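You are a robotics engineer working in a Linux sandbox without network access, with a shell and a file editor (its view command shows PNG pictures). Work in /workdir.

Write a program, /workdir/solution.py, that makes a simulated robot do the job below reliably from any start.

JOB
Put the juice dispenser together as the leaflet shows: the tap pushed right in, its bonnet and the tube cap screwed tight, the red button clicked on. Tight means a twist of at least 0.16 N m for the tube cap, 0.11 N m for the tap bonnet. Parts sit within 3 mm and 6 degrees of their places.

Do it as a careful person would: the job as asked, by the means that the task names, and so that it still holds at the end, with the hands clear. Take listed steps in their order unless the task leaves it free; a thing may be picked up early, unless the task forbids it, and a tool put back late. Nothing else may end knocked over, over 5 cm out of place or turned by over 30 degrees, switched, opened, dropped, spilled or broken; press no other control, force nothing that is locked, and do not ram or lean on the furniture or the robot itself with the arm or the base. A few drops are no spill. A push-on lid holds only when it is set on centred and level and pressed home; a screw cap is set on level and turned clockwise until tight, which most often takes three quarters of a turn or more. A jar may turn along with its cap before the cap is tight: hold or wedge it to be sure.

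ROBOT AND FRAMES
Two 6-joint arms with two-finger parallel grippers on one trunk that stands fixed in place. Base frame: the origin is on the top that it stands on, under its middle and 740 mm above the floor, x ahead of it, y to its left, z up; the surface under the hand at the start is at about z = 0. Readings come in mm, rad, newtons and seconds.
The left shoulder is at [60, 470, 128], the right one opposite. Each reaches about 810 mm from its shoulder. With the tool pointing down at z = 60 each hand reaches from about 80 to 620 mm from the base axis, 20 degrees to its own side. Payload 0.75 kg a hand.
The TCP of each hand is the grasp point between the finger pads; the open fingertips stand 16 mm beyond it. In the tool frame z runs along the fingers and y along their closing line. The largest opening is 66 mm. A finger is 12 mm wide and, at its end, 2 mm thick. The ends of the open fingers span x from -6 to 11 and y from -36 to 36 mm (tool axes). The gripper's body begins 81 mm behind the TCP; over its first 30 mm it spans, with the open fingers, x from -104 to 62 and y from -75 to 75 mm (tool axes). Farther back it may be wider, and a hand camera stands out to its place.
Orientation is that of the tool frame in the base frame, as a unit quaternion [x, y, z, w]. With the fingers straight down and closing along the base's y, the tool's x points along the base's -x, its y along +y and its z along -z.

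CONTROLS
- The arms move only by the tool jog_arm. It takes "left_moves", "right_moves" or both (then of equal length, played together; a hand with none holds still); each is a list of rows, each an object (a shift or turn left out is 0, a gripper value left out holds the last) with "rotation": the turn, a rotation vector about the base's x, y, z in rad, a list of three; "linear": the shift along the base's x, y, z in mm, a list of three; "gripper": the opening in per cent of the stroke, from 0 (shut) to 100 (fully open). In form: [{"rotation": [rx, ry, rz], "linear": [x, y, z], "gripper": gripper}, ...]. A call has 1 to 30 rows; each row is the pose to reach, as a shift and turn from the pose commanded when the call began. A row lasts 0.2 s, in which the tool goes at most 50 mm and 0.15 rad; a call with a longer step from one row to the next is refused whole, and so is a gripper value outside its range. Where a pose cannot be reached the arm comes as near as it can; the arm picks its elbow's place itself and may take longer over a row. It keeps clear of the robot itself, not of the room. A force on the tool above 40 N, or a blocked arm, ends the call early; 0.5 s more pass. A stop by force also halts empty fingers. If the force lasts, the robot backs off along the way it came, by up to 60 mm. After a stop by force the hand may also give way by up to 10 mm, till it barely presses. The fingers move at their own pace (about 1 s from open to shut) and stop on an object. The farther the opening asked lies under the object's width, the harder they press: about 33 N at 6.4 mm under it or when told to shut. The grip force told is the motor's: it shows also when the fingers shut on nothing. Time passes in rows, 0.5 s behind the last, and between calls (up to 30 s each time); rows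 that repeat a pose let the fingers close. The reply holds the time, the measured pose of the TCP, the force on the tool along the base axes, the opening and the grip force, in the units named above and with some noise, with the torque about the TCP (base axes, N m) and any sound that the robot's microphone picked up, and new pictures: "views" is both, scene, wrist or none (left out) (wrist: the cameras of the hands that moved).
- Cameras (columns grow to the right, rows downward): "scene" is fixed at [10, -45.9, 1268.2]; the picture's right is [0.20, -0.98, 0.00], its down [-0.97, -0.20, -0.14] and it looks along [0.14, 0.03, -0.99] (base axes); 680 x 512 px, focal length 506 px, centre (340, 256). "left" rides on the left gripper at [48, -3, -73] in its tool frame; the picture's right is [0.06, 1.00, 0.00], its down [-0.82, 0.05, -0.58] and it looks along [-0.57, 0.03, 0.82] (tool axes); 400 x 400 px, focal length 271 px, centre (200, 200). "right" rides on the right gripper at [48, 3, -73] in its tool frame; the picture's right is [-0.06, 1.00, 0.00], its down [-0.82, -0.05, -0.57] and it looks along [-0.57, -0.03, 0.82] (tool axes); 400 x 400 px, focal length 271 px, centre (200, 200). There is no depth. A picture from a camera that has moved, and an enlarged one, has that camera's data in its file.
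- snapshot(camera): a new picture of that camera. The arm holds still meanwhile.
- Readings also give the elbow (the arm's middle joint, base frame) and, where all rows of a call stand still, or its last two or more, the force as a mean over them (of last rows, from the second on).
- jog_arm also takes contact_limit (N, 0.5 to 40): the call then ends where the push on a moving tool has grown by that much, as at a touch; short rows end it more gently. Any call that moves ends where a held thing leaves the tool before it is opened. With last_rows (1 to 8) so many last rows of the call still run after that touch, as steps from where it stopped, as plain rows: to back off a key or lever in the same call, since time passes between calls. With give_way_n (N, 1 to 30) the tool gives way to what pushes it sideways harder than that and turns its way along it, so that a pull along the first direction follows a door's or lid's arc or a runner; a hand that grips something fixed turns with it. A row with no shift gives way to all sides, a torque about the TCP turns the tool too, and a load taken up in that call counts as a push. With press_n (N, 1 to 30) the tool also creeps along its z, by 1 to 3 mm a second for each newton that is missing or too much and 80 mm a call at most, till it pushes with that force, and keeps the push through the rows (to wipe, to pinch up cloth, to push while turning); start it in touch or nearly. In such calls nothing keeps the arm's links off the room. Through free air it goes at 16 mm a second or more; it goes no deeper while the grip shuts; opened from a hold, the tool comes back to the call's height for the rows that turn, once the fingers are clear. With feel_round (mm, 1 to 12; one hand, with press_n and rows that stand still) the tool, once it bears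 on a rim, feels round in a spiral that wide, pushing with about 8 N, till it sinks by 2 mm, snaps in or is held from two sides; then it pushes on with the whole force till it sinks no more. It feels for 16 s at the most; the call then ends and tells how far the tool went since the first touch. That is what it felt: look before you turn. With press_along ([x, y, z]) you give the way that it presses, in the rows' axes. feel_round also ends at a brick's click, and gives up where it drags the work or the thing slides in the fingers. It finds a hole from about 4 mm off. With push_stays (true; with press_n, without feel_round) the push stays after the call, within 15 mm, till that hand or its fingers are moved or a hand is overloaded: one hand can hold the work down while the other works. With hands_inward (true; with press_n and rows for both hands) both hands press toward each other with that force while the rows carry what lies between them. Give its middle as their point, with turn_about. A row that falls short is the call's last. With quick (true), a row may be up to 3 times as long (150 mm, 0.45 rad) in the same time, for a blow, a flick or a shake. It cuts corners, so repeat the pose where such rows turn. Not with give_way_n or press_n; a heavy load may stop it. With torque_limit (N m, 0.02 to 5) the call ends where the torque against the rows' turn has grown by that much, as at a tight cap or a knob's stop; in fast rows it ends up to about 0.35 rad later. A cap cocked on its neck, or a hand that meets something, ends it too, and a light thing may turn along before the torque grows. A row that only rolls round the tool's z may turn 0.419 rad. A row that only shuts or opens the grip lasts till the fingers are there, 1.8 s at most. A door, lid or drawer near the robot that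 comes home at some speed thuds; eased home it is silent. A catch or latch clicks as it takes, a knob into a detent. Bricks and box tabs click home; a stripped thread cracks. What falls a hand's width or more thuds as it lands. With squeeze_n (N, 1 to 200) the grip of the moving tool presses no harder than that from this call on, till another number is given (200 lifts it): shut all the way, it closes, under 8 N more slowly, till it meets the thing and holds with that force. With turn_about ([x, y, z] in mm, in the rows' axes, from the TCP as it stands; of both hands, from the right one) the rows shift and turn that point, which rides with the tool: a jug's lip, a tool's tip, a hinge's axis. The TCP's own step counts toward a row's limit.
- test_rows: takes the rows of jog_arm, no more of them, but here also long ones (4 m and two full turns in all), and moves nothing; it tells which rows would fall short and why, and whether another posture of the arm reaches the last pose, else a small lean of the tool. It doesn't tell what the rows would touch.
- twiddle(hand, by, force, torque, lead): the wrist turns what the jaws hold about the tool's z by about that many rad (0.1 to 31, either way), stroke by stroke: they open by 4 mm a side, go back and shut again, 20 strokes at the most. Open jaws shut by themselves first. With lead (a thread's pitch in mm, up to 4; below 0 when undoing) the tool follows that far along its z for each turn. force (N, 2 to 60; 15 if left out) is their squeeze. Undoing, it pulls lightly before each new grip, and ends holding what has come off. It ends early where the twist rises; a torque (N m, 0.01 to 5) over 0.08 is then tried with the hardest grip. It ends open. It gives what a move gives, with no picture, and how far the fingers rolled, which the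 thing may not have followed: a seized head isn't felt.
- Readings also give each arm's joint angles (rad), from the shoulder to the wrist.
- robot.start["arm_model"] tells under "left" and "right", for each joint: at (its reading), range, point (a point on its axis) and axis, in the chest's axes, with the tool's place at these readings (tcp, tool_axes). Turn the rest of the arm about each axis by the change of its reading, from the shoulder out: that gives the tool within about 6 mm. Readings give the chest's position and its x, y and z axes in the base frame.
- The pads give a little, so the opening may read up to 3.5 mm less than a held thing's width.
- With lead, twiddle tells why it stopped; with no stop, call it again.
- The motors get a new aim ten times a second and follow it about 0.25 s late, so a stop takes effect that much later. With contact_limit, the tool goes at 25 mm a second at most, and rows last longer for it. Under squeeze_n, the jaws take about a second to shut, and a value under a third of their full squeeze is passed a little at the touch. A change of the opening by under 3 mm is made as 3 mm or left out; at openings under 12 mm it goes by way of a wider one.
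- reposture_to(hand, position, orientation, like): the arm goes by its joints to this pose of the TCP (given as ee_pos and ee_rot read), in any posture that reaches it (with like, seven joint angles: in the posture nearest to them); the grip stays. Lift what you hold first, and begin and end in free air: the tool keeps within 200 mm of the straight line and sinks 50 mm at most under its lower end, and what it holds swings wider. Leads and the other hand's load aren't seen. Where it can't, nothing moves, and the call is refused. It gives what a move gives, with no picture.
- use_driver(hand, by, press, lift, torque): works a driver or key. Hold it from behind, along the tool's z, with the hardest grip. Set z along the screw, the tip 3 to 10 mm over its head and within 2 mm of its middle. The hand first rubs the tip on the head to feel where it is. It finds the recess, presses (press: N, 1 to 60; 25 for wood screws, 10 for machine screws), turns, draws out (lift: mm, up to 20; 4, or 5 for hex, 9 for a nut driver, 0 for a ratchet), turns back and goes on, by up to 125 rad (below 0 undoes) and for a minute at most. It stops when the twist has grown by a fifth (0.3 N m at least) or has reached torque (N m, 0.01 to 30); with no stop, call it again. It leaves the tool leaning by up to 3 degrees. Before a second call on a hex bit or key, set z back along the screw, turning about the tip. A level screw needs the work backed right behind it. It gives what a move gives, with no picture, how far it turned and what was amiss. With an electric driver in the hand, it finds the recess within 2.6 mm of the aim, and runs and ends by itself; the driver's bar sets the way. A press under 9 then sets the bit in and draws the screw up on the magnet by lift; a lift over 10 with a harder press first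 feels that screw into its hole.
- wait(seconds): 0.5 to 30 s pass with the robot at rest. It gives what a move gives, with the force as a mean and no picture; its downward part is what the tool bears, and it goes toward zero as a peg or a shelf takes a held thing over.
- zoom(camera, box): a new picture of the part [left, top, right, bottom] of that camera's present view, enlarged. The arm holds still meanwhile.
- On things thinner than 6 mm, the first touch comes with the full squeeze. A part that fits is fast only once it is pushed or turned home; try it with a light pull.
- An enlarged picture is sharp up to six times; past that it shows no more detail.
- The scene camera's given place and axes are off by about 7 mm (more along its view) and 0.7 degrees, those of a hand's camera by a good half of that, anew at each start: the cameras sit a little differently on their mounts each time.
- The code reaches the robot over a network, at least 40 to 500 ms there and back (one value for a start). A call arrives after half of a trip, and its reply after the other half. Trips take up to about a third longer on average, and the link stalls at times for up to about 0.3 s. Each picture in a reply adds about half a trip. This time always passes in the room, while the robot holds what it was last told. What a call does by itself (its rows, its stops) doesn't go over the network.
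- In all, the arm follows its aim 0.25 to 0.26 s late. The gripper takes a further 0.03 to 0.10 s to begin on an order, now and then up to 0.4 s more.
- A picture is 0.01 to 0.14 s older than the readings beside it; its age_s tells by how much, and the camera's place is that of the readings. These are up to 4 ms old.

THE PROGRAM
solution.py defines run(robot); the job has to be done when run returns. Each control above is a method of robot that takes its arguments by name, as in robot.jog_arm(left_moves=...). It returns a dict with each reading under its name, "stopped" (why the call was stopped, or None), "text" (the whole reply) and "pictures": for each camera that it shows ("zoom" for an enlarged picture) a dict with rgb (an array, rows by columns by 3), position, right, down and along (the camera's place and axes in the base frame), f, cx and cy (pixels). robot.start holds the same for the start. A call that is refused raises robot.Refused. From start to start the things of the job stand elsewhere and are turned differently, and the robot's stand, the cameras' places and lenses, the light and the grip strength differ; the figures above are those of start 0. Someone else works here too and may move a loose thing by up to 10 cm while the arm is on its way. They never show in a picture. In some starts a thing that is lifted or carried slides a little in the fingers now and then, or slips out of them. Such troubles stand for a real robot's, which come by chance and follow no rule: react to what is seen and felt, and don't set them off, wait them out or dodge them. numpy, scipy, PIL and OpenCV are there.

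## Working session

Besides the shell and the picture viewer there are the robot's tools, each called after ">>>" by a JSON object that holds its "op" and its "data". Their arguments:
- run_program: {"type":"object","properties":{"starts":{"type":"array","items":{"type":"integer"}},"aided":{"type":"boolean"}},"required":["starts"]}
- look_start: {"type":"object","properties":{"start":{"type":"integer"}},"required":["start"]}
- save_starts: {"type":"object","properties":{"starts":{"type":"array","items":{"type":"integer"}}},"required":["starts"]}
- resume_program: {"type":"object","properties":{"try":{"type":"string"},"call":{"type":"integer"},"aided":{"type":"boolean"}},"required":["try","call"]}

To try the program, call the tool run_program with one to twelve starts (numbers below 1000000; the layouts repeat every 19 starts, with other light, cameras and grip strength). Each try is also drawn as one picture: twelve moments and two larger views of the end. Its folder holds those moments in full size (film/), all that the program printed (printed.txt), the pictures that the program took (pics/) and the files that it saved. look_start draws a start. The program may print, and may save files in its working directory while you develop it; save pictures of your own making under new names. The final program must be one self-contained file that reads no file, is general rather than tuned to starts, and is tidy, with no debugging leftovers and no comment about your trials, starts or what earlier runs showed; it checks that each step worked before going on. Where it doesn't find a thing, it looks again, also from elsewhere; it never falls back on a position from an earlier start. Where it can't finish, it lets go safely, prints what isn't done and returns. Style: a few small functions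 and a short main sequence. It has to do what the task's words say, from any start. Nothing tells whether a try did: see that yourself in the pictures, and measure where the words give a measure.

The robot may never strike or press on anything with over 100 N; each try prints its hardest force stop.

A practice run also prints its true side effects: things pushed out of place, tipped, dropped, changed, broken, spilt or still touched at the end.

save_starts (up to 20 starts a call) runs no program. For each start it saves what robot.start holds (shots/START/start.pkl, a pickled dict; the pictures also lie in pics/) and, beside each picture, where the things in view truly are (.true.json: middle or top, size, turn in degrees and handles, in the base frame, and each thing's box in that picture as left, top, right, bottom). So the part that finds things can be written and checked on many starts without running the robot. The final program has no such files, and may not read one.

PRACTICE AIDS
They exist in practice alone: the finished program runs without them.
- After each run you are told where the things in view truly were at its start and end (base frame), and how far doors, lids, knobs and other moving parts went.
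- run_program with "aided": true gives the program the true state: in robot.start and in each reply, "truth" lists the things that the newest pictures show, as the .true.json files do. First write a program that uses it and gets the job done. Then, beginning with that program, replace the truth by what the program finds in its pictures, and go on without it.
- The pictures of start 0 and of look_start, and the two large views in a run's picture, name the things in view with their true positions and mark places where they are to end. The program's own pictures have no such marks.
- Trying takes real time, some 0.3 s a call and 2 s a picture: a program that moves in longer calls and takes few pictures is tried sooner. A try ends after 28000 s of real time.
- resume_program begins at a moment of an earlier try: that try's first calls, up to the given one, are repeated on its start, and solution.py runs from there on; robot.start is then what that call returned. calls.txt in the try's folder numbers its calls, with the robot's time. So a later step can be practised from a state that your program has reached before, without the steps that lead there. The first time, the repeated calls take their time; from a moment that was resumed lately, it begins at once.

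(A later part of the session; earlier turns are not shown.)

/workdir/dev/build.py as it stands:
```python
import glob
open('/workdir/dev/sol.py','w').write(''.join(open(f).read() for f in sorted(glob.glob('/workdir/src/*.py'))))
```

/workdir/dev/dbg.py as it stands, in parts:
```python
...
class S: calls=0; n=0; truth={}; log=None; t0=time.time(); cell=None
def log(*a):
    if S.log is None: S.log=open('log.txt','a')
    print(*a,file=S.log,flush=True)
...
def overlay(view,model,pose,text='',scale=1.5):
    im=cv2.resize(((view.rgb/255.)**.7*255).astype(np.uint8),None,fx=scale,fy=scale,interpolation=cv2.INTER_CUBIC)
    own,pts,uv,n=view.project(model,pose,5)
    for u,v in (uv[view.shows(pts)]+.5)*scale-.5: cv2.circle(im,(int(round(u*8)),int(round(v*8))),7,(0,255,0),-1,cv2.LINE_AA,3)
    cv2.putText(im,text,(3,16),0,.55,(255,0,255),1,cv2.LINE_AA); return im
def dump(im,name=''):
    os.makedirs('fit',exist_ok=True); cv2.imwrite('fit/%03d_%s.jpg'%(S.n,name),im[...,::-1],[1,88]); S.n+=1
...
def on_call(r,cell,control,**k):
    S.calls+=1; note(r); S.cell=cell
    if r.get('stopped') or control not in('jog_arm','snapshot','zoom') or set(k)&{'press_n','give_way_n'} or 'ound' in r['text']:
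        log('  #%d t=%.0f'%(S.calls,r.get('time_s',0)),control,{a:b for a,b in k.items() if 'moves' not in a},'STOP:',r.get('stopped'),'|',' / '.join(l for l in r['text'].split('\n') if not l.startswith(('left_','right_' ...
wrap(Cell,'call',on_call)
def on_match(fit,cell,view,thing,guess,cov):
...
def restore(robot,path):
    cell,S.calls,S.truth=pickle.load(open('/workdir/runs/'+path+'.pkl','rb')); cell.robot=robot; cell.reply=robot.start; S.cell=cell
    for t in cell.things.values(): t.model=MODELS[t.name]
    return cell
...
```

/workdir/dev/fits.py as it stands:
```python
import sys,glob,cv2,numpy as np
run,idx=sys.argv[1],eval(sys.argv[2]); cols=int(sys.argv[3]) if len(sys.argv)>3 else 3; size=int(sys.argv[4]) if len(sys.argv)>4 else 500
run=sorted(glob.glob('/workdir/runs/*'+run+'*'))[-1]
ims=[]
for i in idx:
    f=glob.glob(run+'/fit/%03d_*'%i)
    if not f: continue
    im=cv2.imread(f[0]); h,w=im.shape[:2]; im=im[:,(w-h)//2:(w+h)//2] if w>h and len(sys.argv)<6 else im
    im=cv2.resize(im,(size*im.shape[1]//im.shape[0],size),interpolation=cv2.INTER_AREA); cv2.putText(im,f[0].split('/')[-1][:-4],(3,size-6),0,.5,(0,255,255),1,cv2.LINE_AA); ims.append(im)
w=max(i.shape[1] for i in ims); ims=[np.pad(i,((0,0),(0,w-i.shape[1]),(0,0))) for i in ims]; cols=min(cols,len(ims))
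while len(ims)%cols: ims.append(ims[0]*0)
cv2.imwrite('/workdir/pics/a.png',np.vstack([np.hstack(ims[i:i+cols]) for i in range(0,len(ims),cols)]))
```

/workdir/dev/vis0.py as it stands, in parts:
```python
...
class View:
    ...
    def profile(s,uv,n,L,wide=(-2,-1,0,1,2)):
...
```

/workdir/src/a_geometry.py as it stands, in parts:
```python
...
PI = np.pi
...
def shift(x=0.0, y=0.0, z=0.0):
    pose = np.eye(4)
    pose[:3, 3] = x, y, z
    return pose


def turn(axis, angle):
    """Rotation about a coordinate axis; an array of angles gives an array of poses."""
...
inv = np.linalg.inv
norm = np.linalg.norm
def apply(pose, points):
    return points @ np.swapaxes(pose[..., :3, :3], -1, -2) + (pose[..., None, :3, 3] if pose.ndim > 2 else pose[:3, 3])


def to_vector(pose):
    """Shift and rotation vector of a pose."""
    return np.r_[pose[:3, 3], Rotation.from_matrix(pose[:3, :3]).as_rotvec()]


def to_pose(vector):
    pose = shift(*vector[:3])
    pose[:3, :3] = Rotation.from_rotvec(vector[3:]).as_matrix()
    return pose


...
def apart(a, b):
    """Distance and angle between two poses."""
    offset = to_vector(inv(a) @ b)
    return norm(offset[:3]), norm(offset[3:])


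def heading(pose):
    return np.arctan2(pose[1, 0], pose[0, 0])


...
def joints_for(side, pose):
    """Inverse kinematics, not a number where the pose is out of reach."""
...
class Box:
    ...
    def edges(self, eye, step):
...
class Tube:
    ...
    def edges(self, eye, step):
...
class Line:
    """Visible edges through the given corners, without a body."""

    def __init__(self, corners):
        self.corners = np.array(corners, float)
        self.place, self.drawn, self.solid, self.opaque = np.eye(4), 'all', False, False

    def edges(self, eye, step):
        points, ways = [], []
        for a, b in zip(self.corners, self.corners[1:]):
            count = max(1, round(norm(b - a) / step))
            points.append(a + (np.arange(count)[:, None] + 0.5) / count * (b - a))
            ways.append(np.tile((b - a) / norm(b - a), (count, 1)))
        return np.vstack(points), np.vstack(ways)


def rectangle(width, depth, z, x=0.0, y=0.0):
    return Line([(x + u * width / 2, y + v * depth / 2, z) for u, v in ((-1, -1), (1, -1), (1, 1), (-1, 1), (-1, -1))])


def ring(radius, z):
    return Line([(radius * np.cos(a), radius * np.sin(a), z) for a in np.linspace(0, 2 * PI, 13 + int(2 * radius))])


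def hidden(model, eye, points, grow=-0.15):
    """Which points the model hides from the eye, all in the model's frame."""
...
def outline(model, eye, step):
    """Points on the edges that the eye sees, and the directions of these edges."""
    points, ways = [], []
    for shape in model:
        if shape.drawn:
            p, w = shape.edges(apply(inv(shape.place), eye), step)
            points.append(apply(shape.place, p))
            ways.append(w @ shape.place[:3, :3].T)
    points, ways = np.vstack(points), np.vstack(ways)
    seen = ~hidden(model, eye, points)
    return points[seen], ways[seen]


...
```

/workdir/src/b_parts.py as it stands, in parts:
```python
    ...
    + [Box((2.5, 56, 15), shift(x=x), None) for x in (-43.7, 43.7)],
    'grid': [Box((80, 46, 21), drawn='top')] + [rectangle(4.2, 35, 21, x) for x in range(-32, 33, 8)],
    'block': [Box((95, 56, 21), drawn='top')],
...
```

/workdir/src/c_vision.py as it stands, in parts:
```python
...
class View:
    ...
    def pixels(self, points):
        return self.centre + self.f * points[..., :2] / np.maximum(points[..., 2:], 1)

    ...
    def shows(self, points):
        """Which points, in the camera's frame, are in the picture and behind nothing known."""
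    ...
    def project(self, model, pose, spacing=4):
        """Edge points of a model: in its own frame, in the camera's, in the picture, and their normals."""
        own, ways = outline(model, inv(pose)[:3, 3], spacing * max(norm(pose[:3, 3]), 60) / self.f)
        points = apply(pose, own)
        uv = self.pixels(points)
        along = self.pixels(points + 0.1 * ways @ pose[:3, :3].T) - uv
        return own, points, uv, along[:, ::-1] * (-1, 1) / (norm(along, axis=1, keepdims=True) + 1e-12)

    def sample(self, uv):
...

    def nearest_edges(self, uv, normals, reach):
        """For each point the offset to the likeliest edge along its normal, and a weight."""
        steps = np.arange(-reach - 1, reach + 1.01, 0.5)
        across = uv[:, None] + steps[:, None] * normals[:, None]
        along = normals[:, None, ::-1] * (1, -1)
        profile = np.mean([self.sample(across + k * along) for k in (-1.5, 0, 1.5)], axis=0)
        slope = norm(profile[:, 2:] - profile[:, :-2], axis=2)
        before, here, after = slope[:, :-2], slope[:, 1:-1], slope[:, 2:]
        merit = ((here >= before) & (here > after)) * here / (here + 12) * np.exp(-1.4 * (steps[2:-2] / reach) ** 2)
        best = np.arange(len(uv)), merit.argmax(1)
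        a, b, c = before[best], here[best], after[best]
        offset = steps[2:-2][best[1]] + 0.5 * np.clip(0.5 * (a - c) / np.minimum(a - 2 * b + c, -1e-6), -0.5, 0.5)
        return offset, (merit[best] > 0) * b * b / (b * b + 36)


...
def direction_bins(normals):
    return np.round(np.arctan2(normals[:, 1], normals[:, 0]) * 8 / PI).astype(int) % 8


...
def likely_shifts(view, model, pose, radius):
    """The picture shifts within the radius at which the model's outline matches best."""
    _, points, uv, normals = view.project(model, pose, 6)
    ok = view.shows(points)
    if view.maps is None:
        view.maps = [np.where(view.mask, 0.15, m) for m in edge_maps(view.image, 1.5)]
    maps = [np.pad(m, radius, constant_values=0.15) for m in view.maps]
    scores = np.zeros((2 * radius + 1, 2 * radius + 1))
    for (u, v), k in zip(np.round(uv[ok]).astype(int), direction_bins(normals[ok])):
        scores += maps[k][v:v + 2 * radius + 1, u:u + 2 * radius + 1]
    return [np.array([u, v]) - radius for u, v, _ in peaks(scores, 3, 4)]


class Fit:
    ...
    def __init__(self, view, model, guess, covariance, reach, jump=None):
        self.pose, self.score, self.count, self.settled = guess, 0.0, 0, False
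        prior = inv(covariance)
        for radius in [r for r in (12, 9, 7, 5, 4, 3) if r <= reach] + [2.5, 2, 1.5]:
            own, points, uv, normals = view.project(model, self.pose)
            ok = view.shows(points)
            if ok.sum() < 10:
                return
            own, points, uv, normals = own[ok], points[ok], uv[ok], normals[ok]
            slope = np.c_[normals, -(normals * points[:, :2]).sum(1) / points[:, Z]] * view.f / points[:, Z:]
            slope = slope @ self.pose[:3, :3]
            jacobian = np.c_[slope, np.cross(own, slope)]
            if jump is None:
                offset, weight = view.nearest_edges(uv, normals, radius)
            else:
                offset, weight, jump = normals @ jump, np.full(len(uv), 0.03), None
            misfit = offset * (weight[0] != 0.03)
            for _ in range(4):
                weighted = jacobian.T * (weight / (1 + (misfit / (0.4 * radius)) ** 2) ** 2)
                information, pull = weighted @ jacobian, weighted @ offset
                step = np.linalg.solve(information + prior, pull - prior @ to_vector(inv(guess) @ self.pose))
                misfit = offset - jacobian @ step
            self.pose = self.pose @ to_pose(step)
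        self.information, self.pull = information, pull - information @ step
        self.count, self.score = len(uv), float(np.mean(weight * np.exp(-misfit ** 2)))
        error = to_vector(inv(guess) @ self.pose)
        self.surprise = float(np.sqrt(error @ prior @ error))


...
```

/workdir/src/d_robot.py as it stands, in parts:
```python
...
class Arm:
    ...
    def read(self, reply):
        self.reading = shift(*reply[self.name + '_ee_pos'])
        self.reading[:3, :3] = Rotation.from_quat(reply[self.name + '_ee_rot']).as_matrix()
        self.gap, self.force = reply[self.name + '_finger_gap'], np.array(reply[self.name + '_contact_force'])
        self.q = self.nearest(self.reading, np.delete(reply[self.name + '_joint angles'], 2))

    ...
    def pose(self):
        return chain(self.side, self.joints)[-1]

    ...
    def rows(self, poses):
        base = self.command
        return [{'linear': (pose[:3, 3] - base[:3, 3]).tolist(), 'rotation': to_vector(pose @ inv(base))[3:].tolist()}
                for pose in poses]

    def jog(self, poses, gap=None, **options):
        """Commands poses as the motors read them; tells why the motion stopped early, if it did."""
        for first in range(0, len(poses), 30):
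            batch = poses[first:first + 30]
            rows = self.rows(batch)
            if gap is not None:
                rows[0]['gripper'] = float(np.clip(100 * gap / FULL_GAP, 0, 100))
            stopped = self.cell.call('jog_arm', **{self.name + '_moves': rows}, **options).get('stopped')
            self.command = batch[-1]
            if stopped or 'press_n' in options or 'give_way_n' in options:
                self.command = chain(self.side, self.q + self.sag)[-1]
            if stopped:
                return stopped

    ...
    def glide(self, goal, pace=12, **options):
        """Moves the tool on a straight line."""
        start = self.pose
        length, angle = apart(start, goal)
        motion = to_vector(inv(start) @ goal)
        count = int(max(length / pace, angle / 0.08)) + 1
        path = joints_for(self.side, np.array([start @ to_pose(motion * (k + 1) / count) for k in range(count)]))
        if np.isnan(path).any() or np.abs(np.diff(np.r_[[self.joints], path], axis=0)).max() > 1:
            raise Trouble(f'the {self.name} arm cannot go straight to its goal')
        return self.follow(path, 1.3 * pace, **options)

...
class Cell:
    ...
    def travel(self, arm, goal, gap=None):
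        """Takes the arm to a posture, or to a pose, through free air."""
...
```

>>> {"op": "resume_program", "data": {"try": "runs/011_start16", "call": 76, "aided": true}}

```text
start 16: the program crashed; ended at 241 s after 52 calls; force stops 0; side effects: none; picture: runs/017_start16/film.png
truly, at the start (base frame, mm): dispenser stand middle [215.0, -18.0, 74.0], turned -103.0 degrees; drip pan middle [481.0, 12.0, 8.0], turned -77.0 degrees; drip grid middle [195.0, 154.0, 11.0], turned 150.0 degrees; cooling block middle [174.0, 347.0, 11.0], turned -171.0 degrees; juice tank middle [375.0, 314.0, 60.0], turned -27.0 degrees; tap body middle [367.0, -488.0, 12.0], turned 29.0 degrees; valve plunger middle [135.0, -342.0, 35.0], turned -112.0 degrees; ice tube middle [467.0, -103.0, 60.0], turned -118.0 degrees; tank lid middle [360.0, -320.0, 24.0], turned -101.0 degrees; tap bonnet middle [168.0, -184.0, 8.0], turned 80.0 degrees; tap button middle [185.0, -425.0, 8.0], turned -87.0 degrees; tube cap middle [336.0, -194.0, 8.0], turned -1.0 degrees; tap holder middle [167.0, -317.0, 14.0], turned -112.0 degrees; leaflet middle [565.0, -388.0, 133.0], turned -90.0 degrees
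truly, at the end (base frame, mm): dispenser stand middle [215.0, -18.0, 74.0], turned -103.0 degrees; drip pan middle [140.0, -1.0, 14.0], turned -103.0 degrees; drip grid middle [141.0, -5.0, 27.0], turned 77.0 degrees; cooling block middle [174.0, 347.0, 11.0], turned -171.0 degrees; juice tank middle [375.0, 314.0, 60.0], turned -27.0 degrees; tap body middle [367.0, -488.0, 12.0], turned 29.0 degrees; valve plunger middle [135.0, -342.0, 35.0], turned -112.0 degrees; ice tube middle [467.0, -103.0, 60.0], turned -118.0 degrees; tank lid middle [360.0, -320.0, 24.0], turned -101.0 degrees; tap bonnet middle [168.0, -184.0, 8.0], turned 80.0 degrees; tap button middle [185.0, -425.0, 8.0], turned -87.0 degrees; tube cap middle [336.0, -194.0, 8.0], turned -1.0 degrees; tap holder middle [167.0, -317.0, 14.0], turned -112.0 degrees; leaflet middle [565.0, -388.0, 133.0], turned -90.0 degrees
checkpoint grid 108
Traceback (most recent call last):
  File "solution.py", line 6, in run
    goal=fetch(c,arm,T[n],lambda: st.pose@rel,UP*(mouth+30))
  File "/workdir/dev/ex.py", line 21, in fetch
    log(pick(c,arm,thing,g)); state(arm,'picked'); log('grip',vec(arm.grip@g))
        ~~~~^^^^^^^^^^^^^^^
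  File "/workdir/dev/sol.py", line 893, in pick
    arm.glide(shift(z=40) @ arm.pose)
    ~~~~~~~~~^^^^^^^^^^^^^^^^^^^^^^^^
  File "/workdir/dev/sol.py", line 628, in glide
    return self.follow(path, 1.3 * pace, **options)
           ~~~~~~~~~~~^^^^^^^^^^^^^^^^^^^^^^^^^^^^^
  File "/workdir/dev/sol.py", line 612, in follow
    stopped = self.jog(poses + poses[-1:], **options)
  File "/workdir/dev/sol.py", line 592, in jog
    stopped = self.cell.call('jog_arm', **{self.name + '_moves': rows}, **options).get('stopped')
              ~~~~~~~~~~~~~~^^^^^^^^^^^^^^^^^^^^^^^^^^^^^^^^^^^^^^^^^^^^^^^^^^^^^^
  File "/workdir/dev/dbg.py", line 30, in g
    r=f(*a,**k); after(r,*a,**k); return r
  File "/workdir/dev/sol.py", line 660, in call
    self.reply = getattr(self.robot, control)(**arguments)
                 ~~~~~~~~~~~~~~~~~~~~~~~~~~~~^^^^^^^^^^^^^
Refused: row 1 steps farther than a row can; nothing moved
```

```bash
cd /workdir; cat $(ls -d runs/* | tail -1)/log.txt
```

```text
grid cost 4.082460765759796 [  28.     0.    26.9    0.  -140.     0. ] 0.27962183952331543
  fit 0 left grid score 0.84 n 380 surprise 1.8 moved [-2.6 -0.3  0.4  0.   0.3  0.1] vs truth [-5.4  1.6  0.3  0.   0.3  0.4]
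  fit 1 left grid score 0.82 n 460 surprise 0.9 moved [-0.4  0.3  0.2 -0.1  0.2  0. ] vs truth [-5.2  1.8  0.1 -0.1  0.3  0.3]
  fit 2 left grid score 0.76 n 487 surprise 1.6 moved [-0.6  0.5 -0.6 -1.1  0.4 -1.3] vs truth [-5.7  1.1 -0.6 -0.3  2.1  0.3]
True
picked left at [177.3 157.4  72.5]  F [ 0.8 -0.3 -4.3] M None gap 44.9
grip [0.3 0.  1.4 0.2 0.5 1.3]
  fit 3 left grid score 0.68 n 480 surprise 1.1 moved [-0.8  0.  -0.3 -0.   2.  -0.1] vs truth [-1.7 -3.5 -2.2 -0.3 -3.8 -0.2]
  fit 4 left stand score 0.90 n 75 surprise 0.8 moved [-0.1  0.   0.4 -0.1  0.1 -0.1] vs truth [ 2.3  3.6  0.6  0.2  0.3 -0.3]
hover left at [151.6  24.6  65.2] err [ 0.9  0.   1.9 -0.3 -0.   0.1] F [-1.4  4.2 -0.2] M [0.02, 0.01, -0.06] gap 44.9
  fit 5 left grid score 0.71 n 489 surprise 2.2 moved [ 4.2 -0.2 -0.4  0.  -0.9 -0. ] vs truth [ 1.4 -4.  -2.8 -0.3 -0.8 -0.3]
  fit 6 left stand score 0.66 n 104 surprise 0.7 moved [ 0.   0.   0.2 -0.   0.1 -0.1] vs truth [ 2.5  3.6  0.4  0.3  0.3 -0.4]
hover left at [148.9  20.4  53.7] err [-0.7 -0.5 -0.3 -0.3  0.1 -0.1] F [-1.1  0.9  0.7] M [0.0, -0.16, 0.06] gap 44.9
down left at [150.4  20.1  41.4] err [ 0.8 -0.8  3.3 -0.5 -0.2  0.4] F [-0.2  1.6  6.6] M [-0.12, 0.28, -0.26] gap 44.9
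  #103 t=210 jog_arm {'press_n': 4, 'press_along': [0, 0, -1]} STOP: None | left joints allow a turn about the tool's z of: [4.712, -1.222]
pressed left at [150.5  20.   41.3] err [ 0.9 -0.8  3.2 -0.6 -0.   0.5] F [ 0.1 -1.3  4.4] M [-0.1, 0.28, -0.1] gap 44.9
  fit 7 left stand score 0.83 n 81 surprise 0.6 moved [ 0.2 -0.1  0.3 -0.   0.  -0.1] vs truth [ 2.6  3.5  0.4  0.2  0.3 -0.3]
  fit 8 left grid score 0.42 n 479 surprise 2.3 moved [-2.7  1.1  2.3  1.3 -1.  -0.7] vs truth [-0.4 -2.7 -3.   0.9 -0.8 -0.6]
in place [-3.3 -0.4  5.6  1.1 -0.5 -0.3]
open left at [150.4  20.   41.2]  F [-0.9  1.4  0.1] M [-0.01, 0.0, 0.06] gap 52.8
  fit 9 left stand score 0.84 n 147 surprise 0.7 moved [-0.  -0.2  0.1 -0.1  0.1 -0.1] vs truth [ 2.4  3.4  0.3  0.2  0.3 -0.3]
  fit 10 left grid score 0.75 n 412 surprise 5.0 moved [-0.8 -0.4  0.9 -0.1  5.9  0.4] vs truth [-2.3 -3.3 -1.1  0.8  5.  -0.1]
in place [-4.3 -0.7  6.5  1.   5.3  0.2]
  TRUTH grid [141.0, -5.0, 27.0] yaw 77.0 tilt 9 [10.0, 43.0] in stand [   4.  -119.3   16.5   -0.    -0.  -180. ]
CHECKPOINT grid call 108
block cost 1.9020101727165768 [ -3.4   0.   24.6 179.6  -0.   12.6] 0.07291412353515625
  fit 11 left block score 0.90 n 122 surprise 1.5 moved [-7.   5.7  0.9 -0.   0.1  0.3] vs truth [-5.7  3.7  0.9 -0.   0.1  0.3]
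  fit 12 left block score 0.92 n 152 surprise 0.8 moved [-0.3  0.3  0.3 -0.   0.2 -0. ] vs truth [-5.7  3.9  0.4 -0.   0.2  0.3]
```

```bash
cd /workdir; python3 dev/fits.py 017 "[1,2,3,5,8,10]" 3 560; tail -5 runs/017_start16/calls.txt | cut -c1-600
```

```text
123 235.3 s jog_arm
124 236.3 s jog_arm
125 237.4 s jog_arm
126 238.6 s jog_arm
127 240.5 s jog_arm
```

View /workdir/pics/a.png

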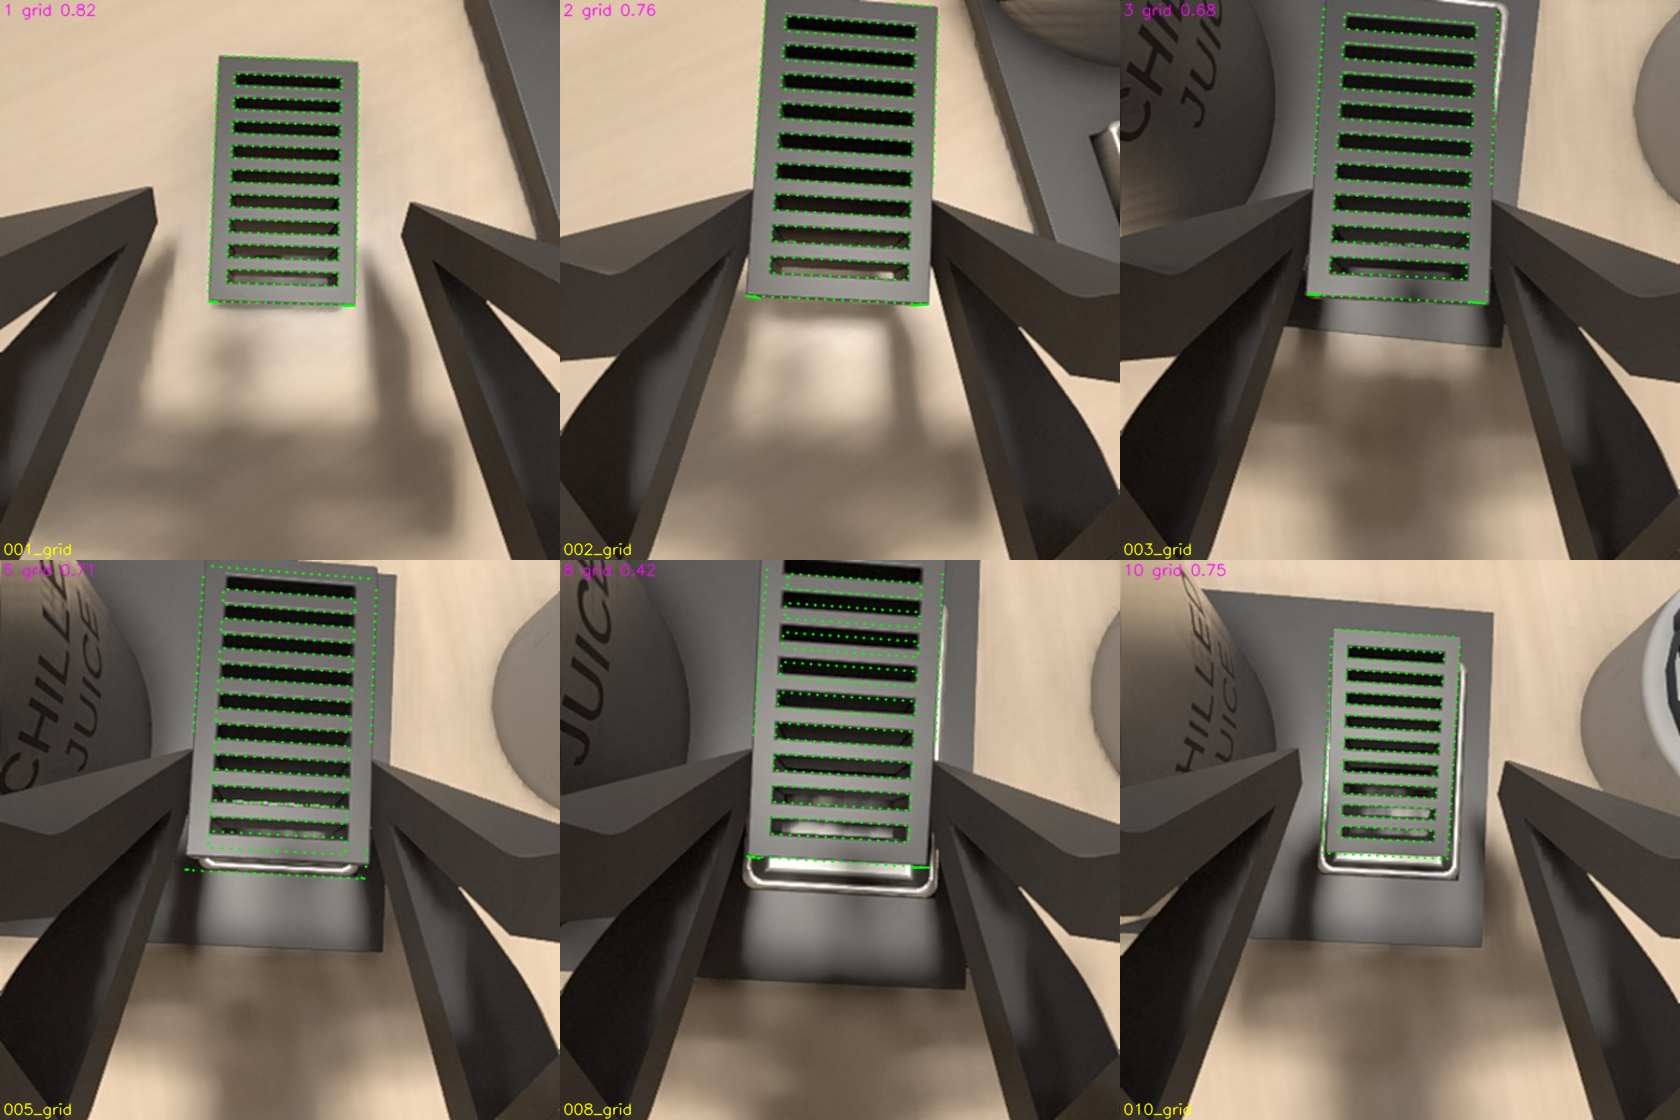

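```bash
cd /workdir; python3 - <<'E'
s=open('src/a_geometry.py').read()
s=s.replace('''    """Visible edges through the given corners, without a body."""

    def __init__(self, corners):
        self.corners = np.array(corners, float)
''','''    """Visible edges through the given corners, without a body; dark says that their left side is the darker."""

    def __init__(self, corners, dark=False):
        self.corners, self.dark = np.array(corners, float), dark
''')
s=s.replace('''def rectangle(width, depth, z, x=0.0, y=0.0):
    return Line([(x + u * width / 2, y + v * depth / 2, z) for u, v in ((-1, -1), (1, -1), (1, 1), (-1, 1), (-1, -1))])


def ring(radius, z):
    return Line([(radius * np.cos(a), radius * np.sin(a), z) for a in np.linspace(0, 2 * PI, 13 + int(2 * radius))])
''','''def rectangle(width, depth, z, x=0.0, y=0.0, dark=False):
    return Line([(x + u * width / 2, y + v * depth / 2, z) for u, v in ((-1, -1), (1, -1), (1, 1), (-1, 1), (-1, -1))], dark)


def ring(radius, z, dark=False):
    return Line([(radius * np.cos(a), radius * np.sin(a), z) for a in np.linspace(0, 2 * PI, 13 + int(2 * radius))], dark)
''')
s=s.replace('''    """Points on the edges that the eye sees, and the directions of these edges."""
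    points, ways = [], []
''','''    """Points on the edges that the eye sees, the directions of these edges, and which have a dark side."""
    points, ways, dark = [], [], []
''')
s=s.replace('''            ways.append(w @ shape.place[:3, :3].T)
    points, ways = np.vstack(points), np.vstack(ways)
    seen = ~hidden(model, eye, points)
    return points[seen], ways[seen]''','''            ways.append(w @ shape.place[:3, :3].T)
            dark += [getattr(shape, 'dark', False)] * len(p)
    points, ways = np.vstack(points), np.vstack(ways)
    seen = ~hidden(model, eye, points)
    return points[seen], ways[seen], np.array(dark)[seen]''')
open('src/a_geometry.py','w').write(s)
s=open('src/b_parts.py').read()
s=s.replace("rectangle(4.2, 35, 21, x)","rectangle(4.2, 35, 21, x, dark=True)")
open('src/b_parts.py','w').write(s)
s=open('src/c_vision.py').read()
s=s.replace('''        """Edge points of a model: in its own frame, in the camera's, in the picture, and their normals."""
        own, ways = outline(model, inv(pose)[:3, 3], spacing * max(norm(pose[:3, 3]), 60) / self.f)
        points = apply(pose, own)
        uv = self.pixels(points)
        along = self.pixels(points + 0.1 * ways @ pose[:3, :3].T) - uv
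        return own, points, uv, along[:, ::-1] * (-1, 1) / (norm(along, axis=1, keepdims=True) + 1e-12)
''','''        """A model's edge points that show: in its own frame, in the camera's and in the picture, with their normals."""
        own, ways, dark = outline(model, inv(pose)[:3, 3], spacing * max(norm(pose[:3, 3]), 60) / self.f)
        points = apply(pose, own)
        uv, ok = self.pixels(points), self.shows(points)
        along = self.pixels(points + 0.1 * ways @ pose[:3, :3].T) - uv
        normals = along[:, ::-1] * (-1, 1) / (norm(along, axis=1, keepdims=True) + 1e-12)
        return own[ok], points[ok], uv[ok], normals[ok], dark[ok]
''')
s=s.replace("def nearest_edges(self, uv, normals, reach):","def nearest_edges(self, uv, normals, dark, reach):")
s=s.replace('''        slope = norm(profile[:, 2:] - profile[:, :-2], axis=2)
''','''        rise = profile[:, 2:] - profile[:, :-2]
        slope = norm(rise, axis=2) * ~(dark[:, None] & (rise.sum(2) < 0))
''')
s=s.replace('''    _, points, uv, normals = view.project(model, pose, 6)
    ok = view.shows(points)
''','''    _, _, uv, normals, _ = view.project(model, pose, 6)
''')
s=s.replace("zip(np.round(uv[ok]).astype(int), direction_bins(normals[ok]))","zip(np.round(uv).astype(int), direction_bins(normals))")
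s=s.replace('''            own, points, uv, normals = view.project(model, self.pose)
            ok = view.shows(points)
            if ok.sum() < 10:
                return
            own, points, uv, normals = own[ok], points[ok], uv[ok], normals[ok]
''','''            own, points, uv, normals, dark = view.project(model, self.pose)
            if len(uv) < 10:
                return
''')
s=s.replace("view.nearest_edges(uv, normals, radius)","view.nearest_edges(uv, normals, dark, radius)")
open('src/c_vision.py','w').write(s)
s=open('src/d_robot.py').read()
s=s.replace('''        for first in range(0, len(poses), 30):
''','''        poses = [step for a, b in zip([self.command, *poses], poses) for step in between(a, b, 45, 0.14)]
        for first in range(0, len(poses), 30):
''')
s=s.replace('''        start = self.pose
        length, angle = apart(start, goal)
        motion = to_vector(inv(start) @ goal)
        count = int(max(length / pace, angle / 0.08)) + 1
        path = joints_for(self.side, np.array([start @ to_pose(motion * (k + 1) / count) for k in range(count)]))
''','''        path = joints_for(self.side, np.array(between(self.pose, goal, pace, 0.08)))
''')
open('src/d_robot.py','w').write(s)
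s=open('src/a_geometry.py').read()
s=s.replace('''def heading(''','''def between(a, b, length, angle):
    """Poses on the straight way from a to b, ending with b, no farther apart than given."""
    motion = to_vector(inv(a) @ b)
    count = int(max(norm(motion[:3]) / length, norm(motion[3:]) / angle)) + 1
    return [a @ to_pose(motion * (k + 1) / count) for k in range(count)]


def heading(''')
open('src/a_geometry.py','w').write(s)
s=open('dev/dbg.py').read()
s=s.replace('''    own,pts,uv,n=view.project(model,pose,5)
    for u,v in (uv[view.shows(pts)]+.5)''','''    own,pts,uv,n,_=view.project(model,pose,5)
    for u,v in (uv+.5)''')
s=s.replace('''    if r.get('stopped') or control not in('jog_arm','snapshot','zoom') or set(k)&{'press_n','give_way_n'} or 'ound' in r['text']:
        log('  #%d t=%.0f'%(S.calls,r.get('time_s',0)),control,{a:b for a,b in k.items() if 'moves' not in a},'STOP:',r.get('stopped'),'|',' / '.join(l for l in r['text'].split('\\n') if not l.startswith(('left_','right_','chest','time_s','truth','pictures')))[:400])''',
'''    extra=' / '.join(l for l in r['text'].split('\\n') if l.strip() and not l.startswith(('left_','right_','chest','time_s','truth','pictures')) and 'joints allow a turn' not in l)
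    if control not in('snapshot','zoom') and (r.get('stopped') or control!='jog_arm' or set(k)&{'press_n','give_way_n'} or extra):
        log('  #%d t=%.0f'%(S.calls,r.get('time_s',0)),control,{a:b for a,b in k.items() if 'moves' not in a},'STOP:',r.get('stopped'),'|',extra[:500])''')
open('dev/dbg.py','w').write(s)
E
(cd dev; python3 build.py)
```

```text
(no output)
```

>>> {"op": "resume_program", "data": {"try": "runs/011_start16", "call": 76, "aided": true}}

```text
start 16: the program crashed; ended at 293 s after 82 calls; force stops 0; side effects: none; picture: runs/018_start16/film.png
truly, at the start (base frame, mm): dispenser stand middle [215.0, -18.0, 74.0], turned -103.0 degrees; drip pan middle [481.0, 12.0, 8.0], turned -77.0 degrees; drip grid middle [195.0, 154.0, 11.0], turned 150.0 degrees; cooling block middle [174.0, 347.0, 11.0], turned -171.0 degrees; juice tank middle [375.0, 314.0, 60.0], turned -27.0 degrees; tap body middle [367.0, -488.0, 12.0], turned 29.0 degrees; valve plunger middle [135.0, -342.0, 35.0], turned -112.0 degrees; ice tube middle [467.0, -103.0, 60.0], turned -118.0 degrees; tank lid middle [360.0, -320.0, 24.0], turned -101.0 degrees; tap bonnet middle [168.0, -184.0, 8.0], turned 80.0 degrees; tap button middle [185.0, -425.0, 8.0], turned -87.0 degrees; tube cap middle [336.0, -194.0, 8.0], turned -1.0 degrees; tap holder middle [167.0, -317.0, 14.0], turned -112.0 degrees; leaflet middle [565.0, -388.0, 133.0], turned -90.0 degrees
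truly, at the end (base frame, mm): dispenser stand middle [215.0, -18.0, 74.0], turned -103.0 degrees; drip pan middle [140.0, 0.0, 14.0], turned -103.0 degrees; drip grid middle [140.0, 0.0, 21.0], turned 77.0 degrees; cooling block middle [174.0, 347.0, 11.0], turned -171.0 degrees; juice tank middle [375.0, 314.0, 60.0], turned -27.0 degrees; tap body middle [367.0, -488.0, 12.0], turned 29.0 degrees; valve plunger middle [135.0, -342.0, 35.0], turned -112.0 degrees; ice tube middle [467.0, -103.0, 60.0], turned -118.0 degrees; tank lid middle [360.0, -320.0, 24.0], turned -101.0 degrees; tap bonnet middle [168.0, -184.0, 8.0], turned 80.0 degrees; tap button middle [185.0, -425.0, 8.0], turned -87.0 degrees; tube cap middle [336.0, -194.0, 8.0], turned -1.0 degrees; tap holder middle [167.0, -317.0, 14.0], turned -112.0 degrees; leaflet middle [565.0, -388.0, 133.0], turned -90.0 degrees
checkpoint grid 111
checkpoint block 154
Traceback (most recent call last):
  File "solution.py", line 7, in run
    tool=hover(c,arm,T[n],goal,st,UP,(mouth+30,mouth+12,mouth+3))
  File "/workdir/dev/ex.py", line 6, in hover
    v=c.hand_view(arm); c.sight_held(v); c.sight(v,target)
                        ~~~~~~~~~~~~^^^
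  File "/workdir/dev/sol.py", line 708, in sight_held
    fit = self.match(view, arm.held, inv(mount) @ arm.grip, play)
  File "/workdir/dev/dbg.py", line 30, in g
    r=f(*a,**k); after(r,*a,**k); return r
  File "/workdir/dev/sol.py", line 691, in match
    return best_fit(view, thing.model, guess, covariance)
                          ^^^^^^^^^^^
AttributeError: 'NoneType' object has no attribute 'model'
```

```bash
cd /workdir; cat $(ls -d runs/* | tail -1)/log.txt
```

```text
grid cost 4.082460765759796 [  28.     0.    26.9    0.  -140.     0. ] 0.18064236640930176
  fit 0 left grid score 0.85 n 380 surprise 1.8 moved [-2.6 -0.3  0.3 -0.   0.3  0.1] vs truth [-5.5  1.6  0.3  0.   0.3  0.4]
  fit 1 left grid score 0.83 n 460 surprise 0.8 moved [-0.5  0.2  0.1 -0.1  0.2  0. ] vs truth [-5.3  1.8  0.  -0.1  0.3  0.3]
  fit 2 left grid score 0.75 n 485 surprise 1.7 moved [-0.8  1.   0.8 -1.   0.3 -1.2] vs truth [-6.   1.1  0.3 -0.4  2.1  0.7]
True
picked left at [177.8 159.4  70.7]  F [ 0.3 -0.3 -5.1] M None gap 44.9
grip [ 1.5  0.5 -0.  -0.1  0.5  1.2]
  fit 3 left grid score 0.65 n 484 surprise 0.7 moved [ 0.4 -0.8 -0.6 -0.6  0.1  0.2] vs truth [-1.2 -3.5 -1.3 -1.6 -5.2 -0.4]
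  fit 4 left stand score 0.85 n 78 surprise 1.0 moved [ 0.   0.   0.6 -0.1  0.  -0.1] vs truth [ 2.4  3.6  0.8  0.2  0.3 -0.3]
hover left at [151.9  24.2  61.8] err [ 1.2 -0.   0.8 -0.2 -0.2  0.3] F [-3.   4.6  0.5] M [-0.08, -0.16, 0.16] gap 44.9
  fit 5 left grid score 0.66 n 483 surprise 1.2 moved [-0.5 -0.1 -1.5 -0.2  0.8  0.1] vs truth [-2.5 -3.2 -3.3 -0.6  0.7  0.1]
  fit 6 left stand score 0.82 n 89 surprise 0.7 moved [ 0.1  0.   0.3  0.   0.1 -0.1] vs truth [ 2.6  3.6  0.5  0.3  0.3 -0.3]
hover left at [151.7  25.1  51.7] err [ 1.   0.9 -1.7  0.2 -0.   0.2] F [ 2.1 -3.5 -1. ] M [0.03, 0.04, -0.13] gap 44.9
down left at [150.   25.   37.9] err [-0.7  0.8  0.4  0.4 -0.3 -0. ] F [0.7 0.3 2.7] M [-0.02, 0.09, -0.17] gap 44.9
  #106 t=213 jog_arm {'press_n': 4, 'press_along': [0, 0, -1]} STOP: None | 
pressed left at [150.3  23.8  37.4] err [-0.4 -0.4 -0.   0.1 -0.3 -0.1] F [2.  0.7 5.2] M [-0.1, 0.08, -0.11] gap 44.9
  fit 7 left stand score 0.73 n 79 surprise 0.8 moved [ 0.1  0.1  0.5 -0.1  0.  -0.1] vs truth [ 2.5  3.7  0.7  0.2  0.3 -0.3]
  fit 8 left grid score 0.69 n 480 surprise 0.6 moved [-0.2  0.9 -0.   0.7  0.3 -0.3] vs truth [-2.4 -2.6 -2.8  0.1 -0.1  0.3]
in place [-0.6  1.1 -0.5  0.3  0.1 -0.4]
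open left at [150.7  24.5  35.1]  F [ 0.5 -0.4  2.1] M [0.09, 0.1, -0.15] gap 52.8
  fit 9 left stand score 0.85 n 146 surprise 0.8 moved [ 0.1 -0.3  0.1 -0.1  0.1 -0.1] vs truth [ 2.6  3.3  0.3  0.2  0.3 -0.3]
  fit 10 left grid score 0.74 n 424 surprise 0.7 moved [-0.1  0.4  0.4 -0.3  0.6 -0. ] vs truth [-2.4 -3.6 -3.4  0.   0.1 -0.5]
in place [ 0.2  0.9 -2.4  0.2  0.4 -0.2]
  TRUTH grid [140.0, 0.0, 21.0] yaw 77.0 tilt 0 [10.0, 31.0] in stand [  -0.7 -121.4   10.    -0.    -0.  -180. ]
CHECKPOINT grid call 111
block cost 1.9019910339065018 [ -3.4   0.   24.6 179.6  -0.   12.6] 0.07355523109436035
  fit 11 left block score 0.90 n 124 surprise 1.4 moved [-7.2  5.9  0.8 -0.   0.1  0.4] vs truth [-5.9  3.9  0.8 -0.   0.1  0.4]
  fit 12 left block score 0.91 n 150 surprise 0.7 moved [-0.3  0.2  0.3 -0.   0.1 -0. ] vs truth [-5.9  4.   0.4 -0.   0.2  0.3]
  #117 t=229 jog_arm {} STOP: None | left hand out of reach, approached as far as the arm can: row 2 (row 2: the arm would meet the robot's body; short by 13.0 mm and 0.0 rad)
  #118 t=230 jog_arm {} STOP: None | left hand out of reach, approached as far as the arm can: row 1 (row 1: the arm would meet the robot's body; short by 11.0 mm and 0.0 rad)
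  #119 t=231 jog_arm {} STOP: None | left hand out of reach, approached as far as the arm can: row 1 (row 1: the arm would meet the robot's body; short by 11.0 mm and 0.0 rad)
  #120 t=232 jog_arm {} STOP: None | left hand out of reach, approached as far as the arm can: row 1 (row 1: the arm would meet the robot's body; short by 11.0 mm and 0.0 rad)
  #121 t=233 jog_arm {} STOP: None | left hand out of reach, approached as far as the arm can: row 1 (row 1: the arm would meet the robot's body; short by 11.0 mm and 0.0 rad)
  #122 t=234 jog_arm {} STOP: None | left hand out of reach, approached as far as the arm can: row 1 (row 1: the arm would meet the robot's body; short by 11.0 mm and 0.0 rad)
  #123 t=236 jog_arm {} STOP: None | left hand out of reach, approached as far as the arm can: row 1 (row 1: the arm would meet the robot's body; short by 11.0 mm and 0.0 rad)
  #124 t=237 jog_arm {} STOP: None | left hand out of reach, approached as far as the arm can: row 1 (row 1: the arm would meet the robot's body; short by 12.0 mm and 0.0 rad)
  #125 t=238 jog_arm {} STOP: None | left hand out of reach, approached as far as the arm can: row 1 (row 1: the arm would meet the robot's body; short by 12.0 mm and 0.0 rad)
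  #126 t=239 jog_arm {} STOP: None | left hand out of reach, approached as far as the arm can: row 1 (row 1: the arm would meet the robot's body; short by 11.0 mm and 0.0 rad)
  #127 t=240 jog_arm {} STOP: None | left hand out of reach, approached as far as the arm can: row 1 (row 1: the arm would meet the robot's body; short by 11.0 mm and 0.0 rad)
  #128 t=241 jog_arm {} STOP: None | left hand out of reach, approached as far as the arm can: row 1 (row 1: the arm would meet the robot's body; short by 11.0 mm and 0.0 rad)
  #129 t=242 jog_arm {} STOP: None | left hand out of reach, approached as far as the arm can: row 1 (row 1: the arm would meet the robot's body; short by 11.0 mm and 0.0 rad)
  fit 13 left block score 0.04 n 60 surprise 0.5 moved [-0.9  0.6 -0.3  0.5  0.7  0.2] vs truth [-13.3  14.4 176.6   0.2  -0.1  -1.7]
False
picked left at [193.2 335.4 218.9]  F [-0.4 -0.8 -2.5] M None gap 0.0
grip [-1.8  0.3 17.3  0.2 -0.1  0. ]
  #133 t=249 jog_arm {} STOP: None | left hand out of reach, approached as far as the arm can: row 5 (row 5: joint 5 at its end (1 is at the shoulder); short by 23.0 mm and 0.07 rad)
  fit 14 left block score 0.05 n 43 surprise 0.8 moved [ 0.4  0.9 -0.4  0.7 -0.   0.5] vs truth [-28.8  30.4 324.2  -2.6  -0.7   2.4]
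  fit 15 left stand score 0.00 n 0 surprise -1.0 moved [ 0.  0.  0.  0. -0.  0.] vs truth [ 2.4  3.7  0.2  0.3  0.2 -0.2]
  #135 t=251 jog_arm {} STOP: None | left hand out of reach, approached as far as the arm can: row 1 (row 1: joint 5 at its end (1 is at the shoulder); short by 40.0 mm and 0.122 rad)
hover left at [262.9 -26.8 190.7] err [ 1.4  1.2  1.3 -0.3 -0.1 -0.3] F [-5.5 10.  -3.8] M [-0.18, -0.04, -0.06] gap 0.0
  fit 16 left block score 0.50 n 73 surprise 4.1 moved [-2.7  6.1  1.   4.4  2.1  1.2] vs truth [-34.4 386.6 149.7   2.9   4.7  68.6]
  fit 17 left stand score 0.66 n 156 surprise 1.0 moved [-0.   0.1 -0.7 -0.   0.   0. ] vs truth [ 2.3  3.7 -0.6  0.3  0.3 -0.2]
hover left at [258.8 -28.2 179. ] err [ 0.3 -0.1  0.2 -0.1 -0.1 -0.1] F [-4.8  8.4 -3.3] M [-0.09, 0.0, -0.01] gap 0.0
down left at [236.5 125.2 236.1] err [-22.1 153.3  83.3  -2.2   0.8 -28.7] F [ 3.7 -5.2  2.2] M [0.18, 0.06, -0.03] gap 0.0
  #149 t=276 jog_arm {'press_n': 4, 'press_along': [0, 0, -1]} STOP: None | 
pressed left at [236.7 125.2 230.5] err [-21.8 153.2  77.7  -2.3   0.8 -28.7] F [ 4.4 -6.1  2.9] M [0.19, 0.08, -0.01] gap 0.0
  fit 18 left stand score 0.83 n 112 surprise 1.6 moved [-0.4  1.5  0.3  0.1 -0.  -0.1] vs truth [ 1.8  5.   0.4  0.4  0.2 -0.3]
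  fit 19 left block score 0.09 n 70 surprise 0.7 moved [ 0.4  0.9 -0.2  0.6 -1.   0.3] vs truth [-25.9 234.9 189.2   2.3  -2.7  39.4]
in place [-141.2  -59.3   77.    -0.3   -2.5  -28.5]
open left at [236.6 125.2 230.4]  F [ 3.2 -3.5  1.5] M [0.08, -0.03, -0.03] gap 63.4
  fit 20 left stand score 0.82 n 182 surprise 1.1 moved [-0.3  0.7  0.2  0.1 -0.  -0.1] vs truth [ 1.9  4.4  0.3  0.4  0.2 -0.4]
  fit 21 left block score 0.07 n 114 surprise 2.3 moved [ 4.8 -0.9  0.1  0.   0.3  0.2] vs truth [-21.1 236.3 189.7   1.2  -1.6  39.2]
in place [-141.2  -59.2   76.9   -0.3   -2.6  -28.5]
  TRUTH block [174.0, 347.0, 11.0] yaw -171.0 tilt 0 [0.0, 21.0] in stand [-346.4 -166.4    0.     0.     0.   -68. ]
CHECKPOINT block call 154
tank cost 1.2811103239100992 [ -0.8 -63.5 112.2  -0.  164.    0. ] 0.5195634365081787
  fit 22 left tank score 0.29 n 306 surprise 1.4 moved [ 6.1 -2.9 -0.1 -0.1  0.3 -0.1] vs truth [ 6.6 -1.6 -0.1 -0.1  0.3 -0.1]
False
picked left at [349.5 268.7 171.4]  F [-0.1 -0.3  2. ] M None gap 25.5
grip [ 15.1  66.4 -64.1   9.1  -7.5 179.4]
```

```bash
cd /workdir; python3 dev/fits.py 018 "[12,22,10]" 3 640
cat > solution.py <<'E'
import sys; sys.path.insert(0,'/workdir/dev')
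from ex import *
import re
def run(robot):
    c=restore(robot,'018_start16/grid'); T=c.things; arm=c.left; out=[]
    for az in(-90,-45,0):
      A=shift(60,470,0)@turn(Z,np.radians(az))
      c.travel(arm,A@shift(260,0,230)@turn(Y,PI))
      for z in(20,100):
        for lean,side in((0,0),(20,0),(-20,0),(0,20)):
          for yaw in(0,45,90,135,165):
            R=turn(Y,np.radians(lean))@turn(X,np.radians(side))@turn(Z,np.radians(yaw))@turn(Y,PI)
            rs=np.arange(300,60,-10); P=[A@shift(300,0,200)@R]+[A@shift(r,0,z)@R for r in rs]
            t=robot.test_rows(left_moves=arm.rows(P))['text']
            m=re.search(r'row (\d+): ([^;]*)',t)
            r=rs[int(m.group(1))-2] if m else 0
            log(az,z,lean,side,yaw,r,m and m.group(2)); out.append((A@shift(r,0,z)@R,m and m.group(2)))
    log(t); pickle.dump(out,open('out.pkl','wb'))
E
```

```text
(no output)
```

View /workdir/pics/a.png

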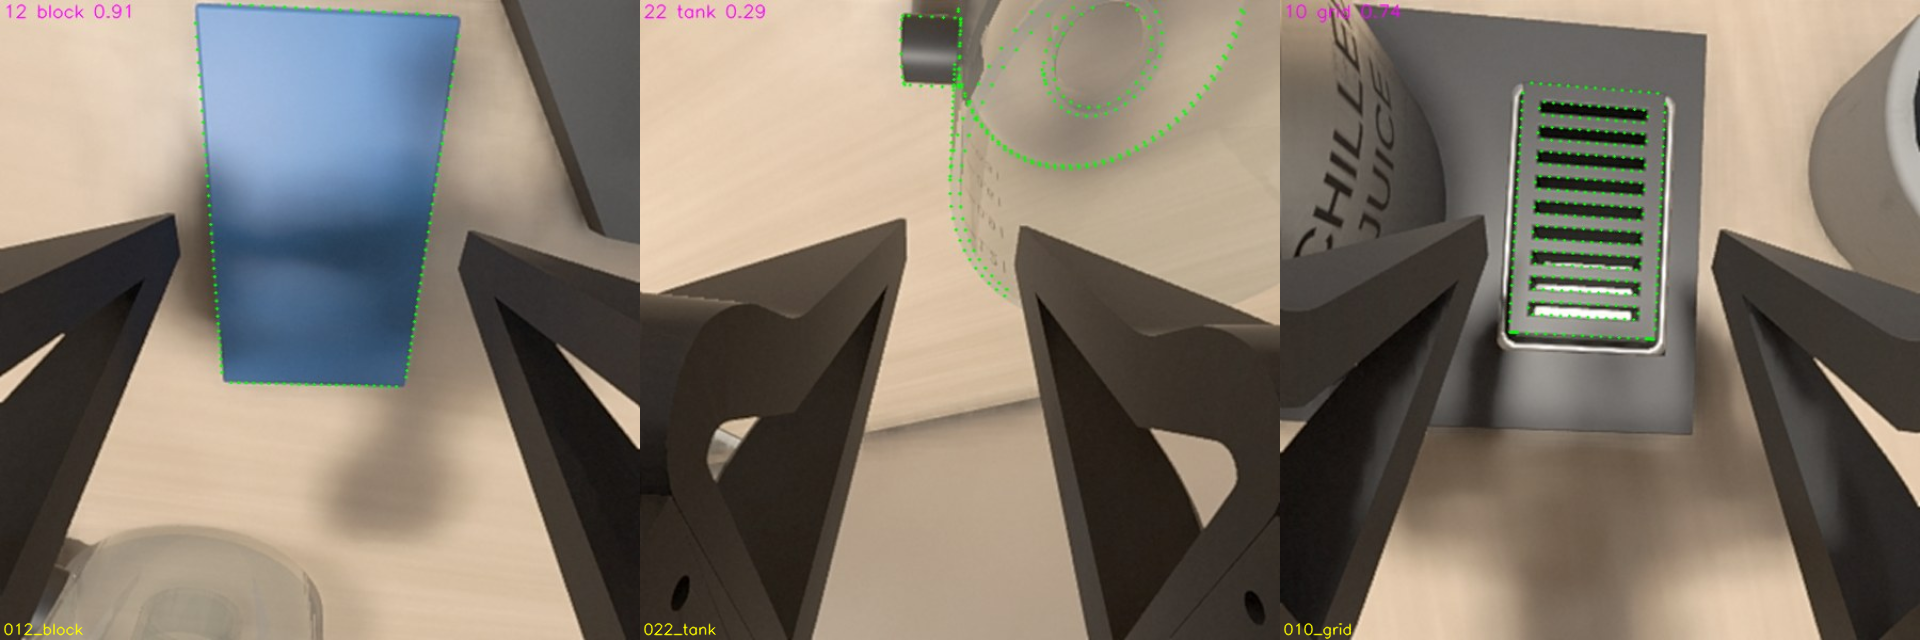

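>>> {"op": "resume_program", "data": {"try": "runs/018_start16", "call": 111, "aided": true}}

```text
start 16: the program ran to its end; ended at 279 s after 124 calls; force stops 0; side effects: none; picture: runs/019_start16/film.png
truly, at the start (base frame, mm): dispenser stand middle [215.0, -18.0, 74.0], turned -103.0 degrees; drip pan middle [481.0, 12.0, 8.0], turned -77.0 degrees; drip grid middle [195.0, 154.0, 11.0], turned 150.0 degrees; cooling block middle [174.0, 347.0, 11.0], turned -171.0 degrees; juice tank middle [375.0, 314.0, 60.0], turned -27.0 degrees; tap body middle [367.0, -488.0, 12.0], turned 29.0 degrees; valve plunger middle [135.0, -342.0, 35.0], turned -112.0 degrees; ice tube middle [467.0, -103.0, 60.0], turned -118.0 degrees; tank lid middle [360.0, -320.0, 24.0], turned -101.0 degrees; tap bonnet middle [168.0, -184.0, 8.0], turned 80.0 degrees; tap button middle [185.0, -425.0, 8.0], turned -87.0 degrees; tube cap middle [336.0, -194.0, 8.0], turned -1.0 degrees; tap holder middle [167.0, -317.0, 14.0], turned -112.0 degrees; leaflet middle [565.0, -388.0, 133.0], turned -90.0 degrees
truly, at the end (base frame, mm): dispenser stand middle [215.0, -18.0, 74.0], turned -103.0 degrees; drip pan middle [140.0, 0.0, 14.0], turned -103.0 degrees; drip grid middle [140.0, 0.0, 21.0], turned 77.0 degrees; cooling block middle [174.0, 347.0, 11.0], turned -171.0 degrees; juice tank middle [375.0, 314.0, 60.0], turned -27.0 degrees; tap body middle [367.0, -488.0, 12.0], turned 29.0 degrees; valve plunger middle [135.0, -342.0, 35.0], turned -112.0 degrees; ice tube middle [467.0, -103.0, 60.0], turned -118.0 degrees; tank lid middle [360.0, -320.0, 24.0], turned -101.0 degrees; tap bonnet middle [168.0, -184.0, 8.0], turned 80.0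 degrees; tap button middle [185.0, -425.0, 8.0], turned -87.0 degrees; tube cap middle [336.0, -194.0, 8.0], turned -1.0 degrees; tap holder middle [167.0, -317.0, 14.0], turned -112.0 degrees; leaflet middle [565.0, -388.0, 133.0], turned -90.0 degrees; dust cover middle [410.0, 860.0, 44.0], turned -90.0 degrees
```

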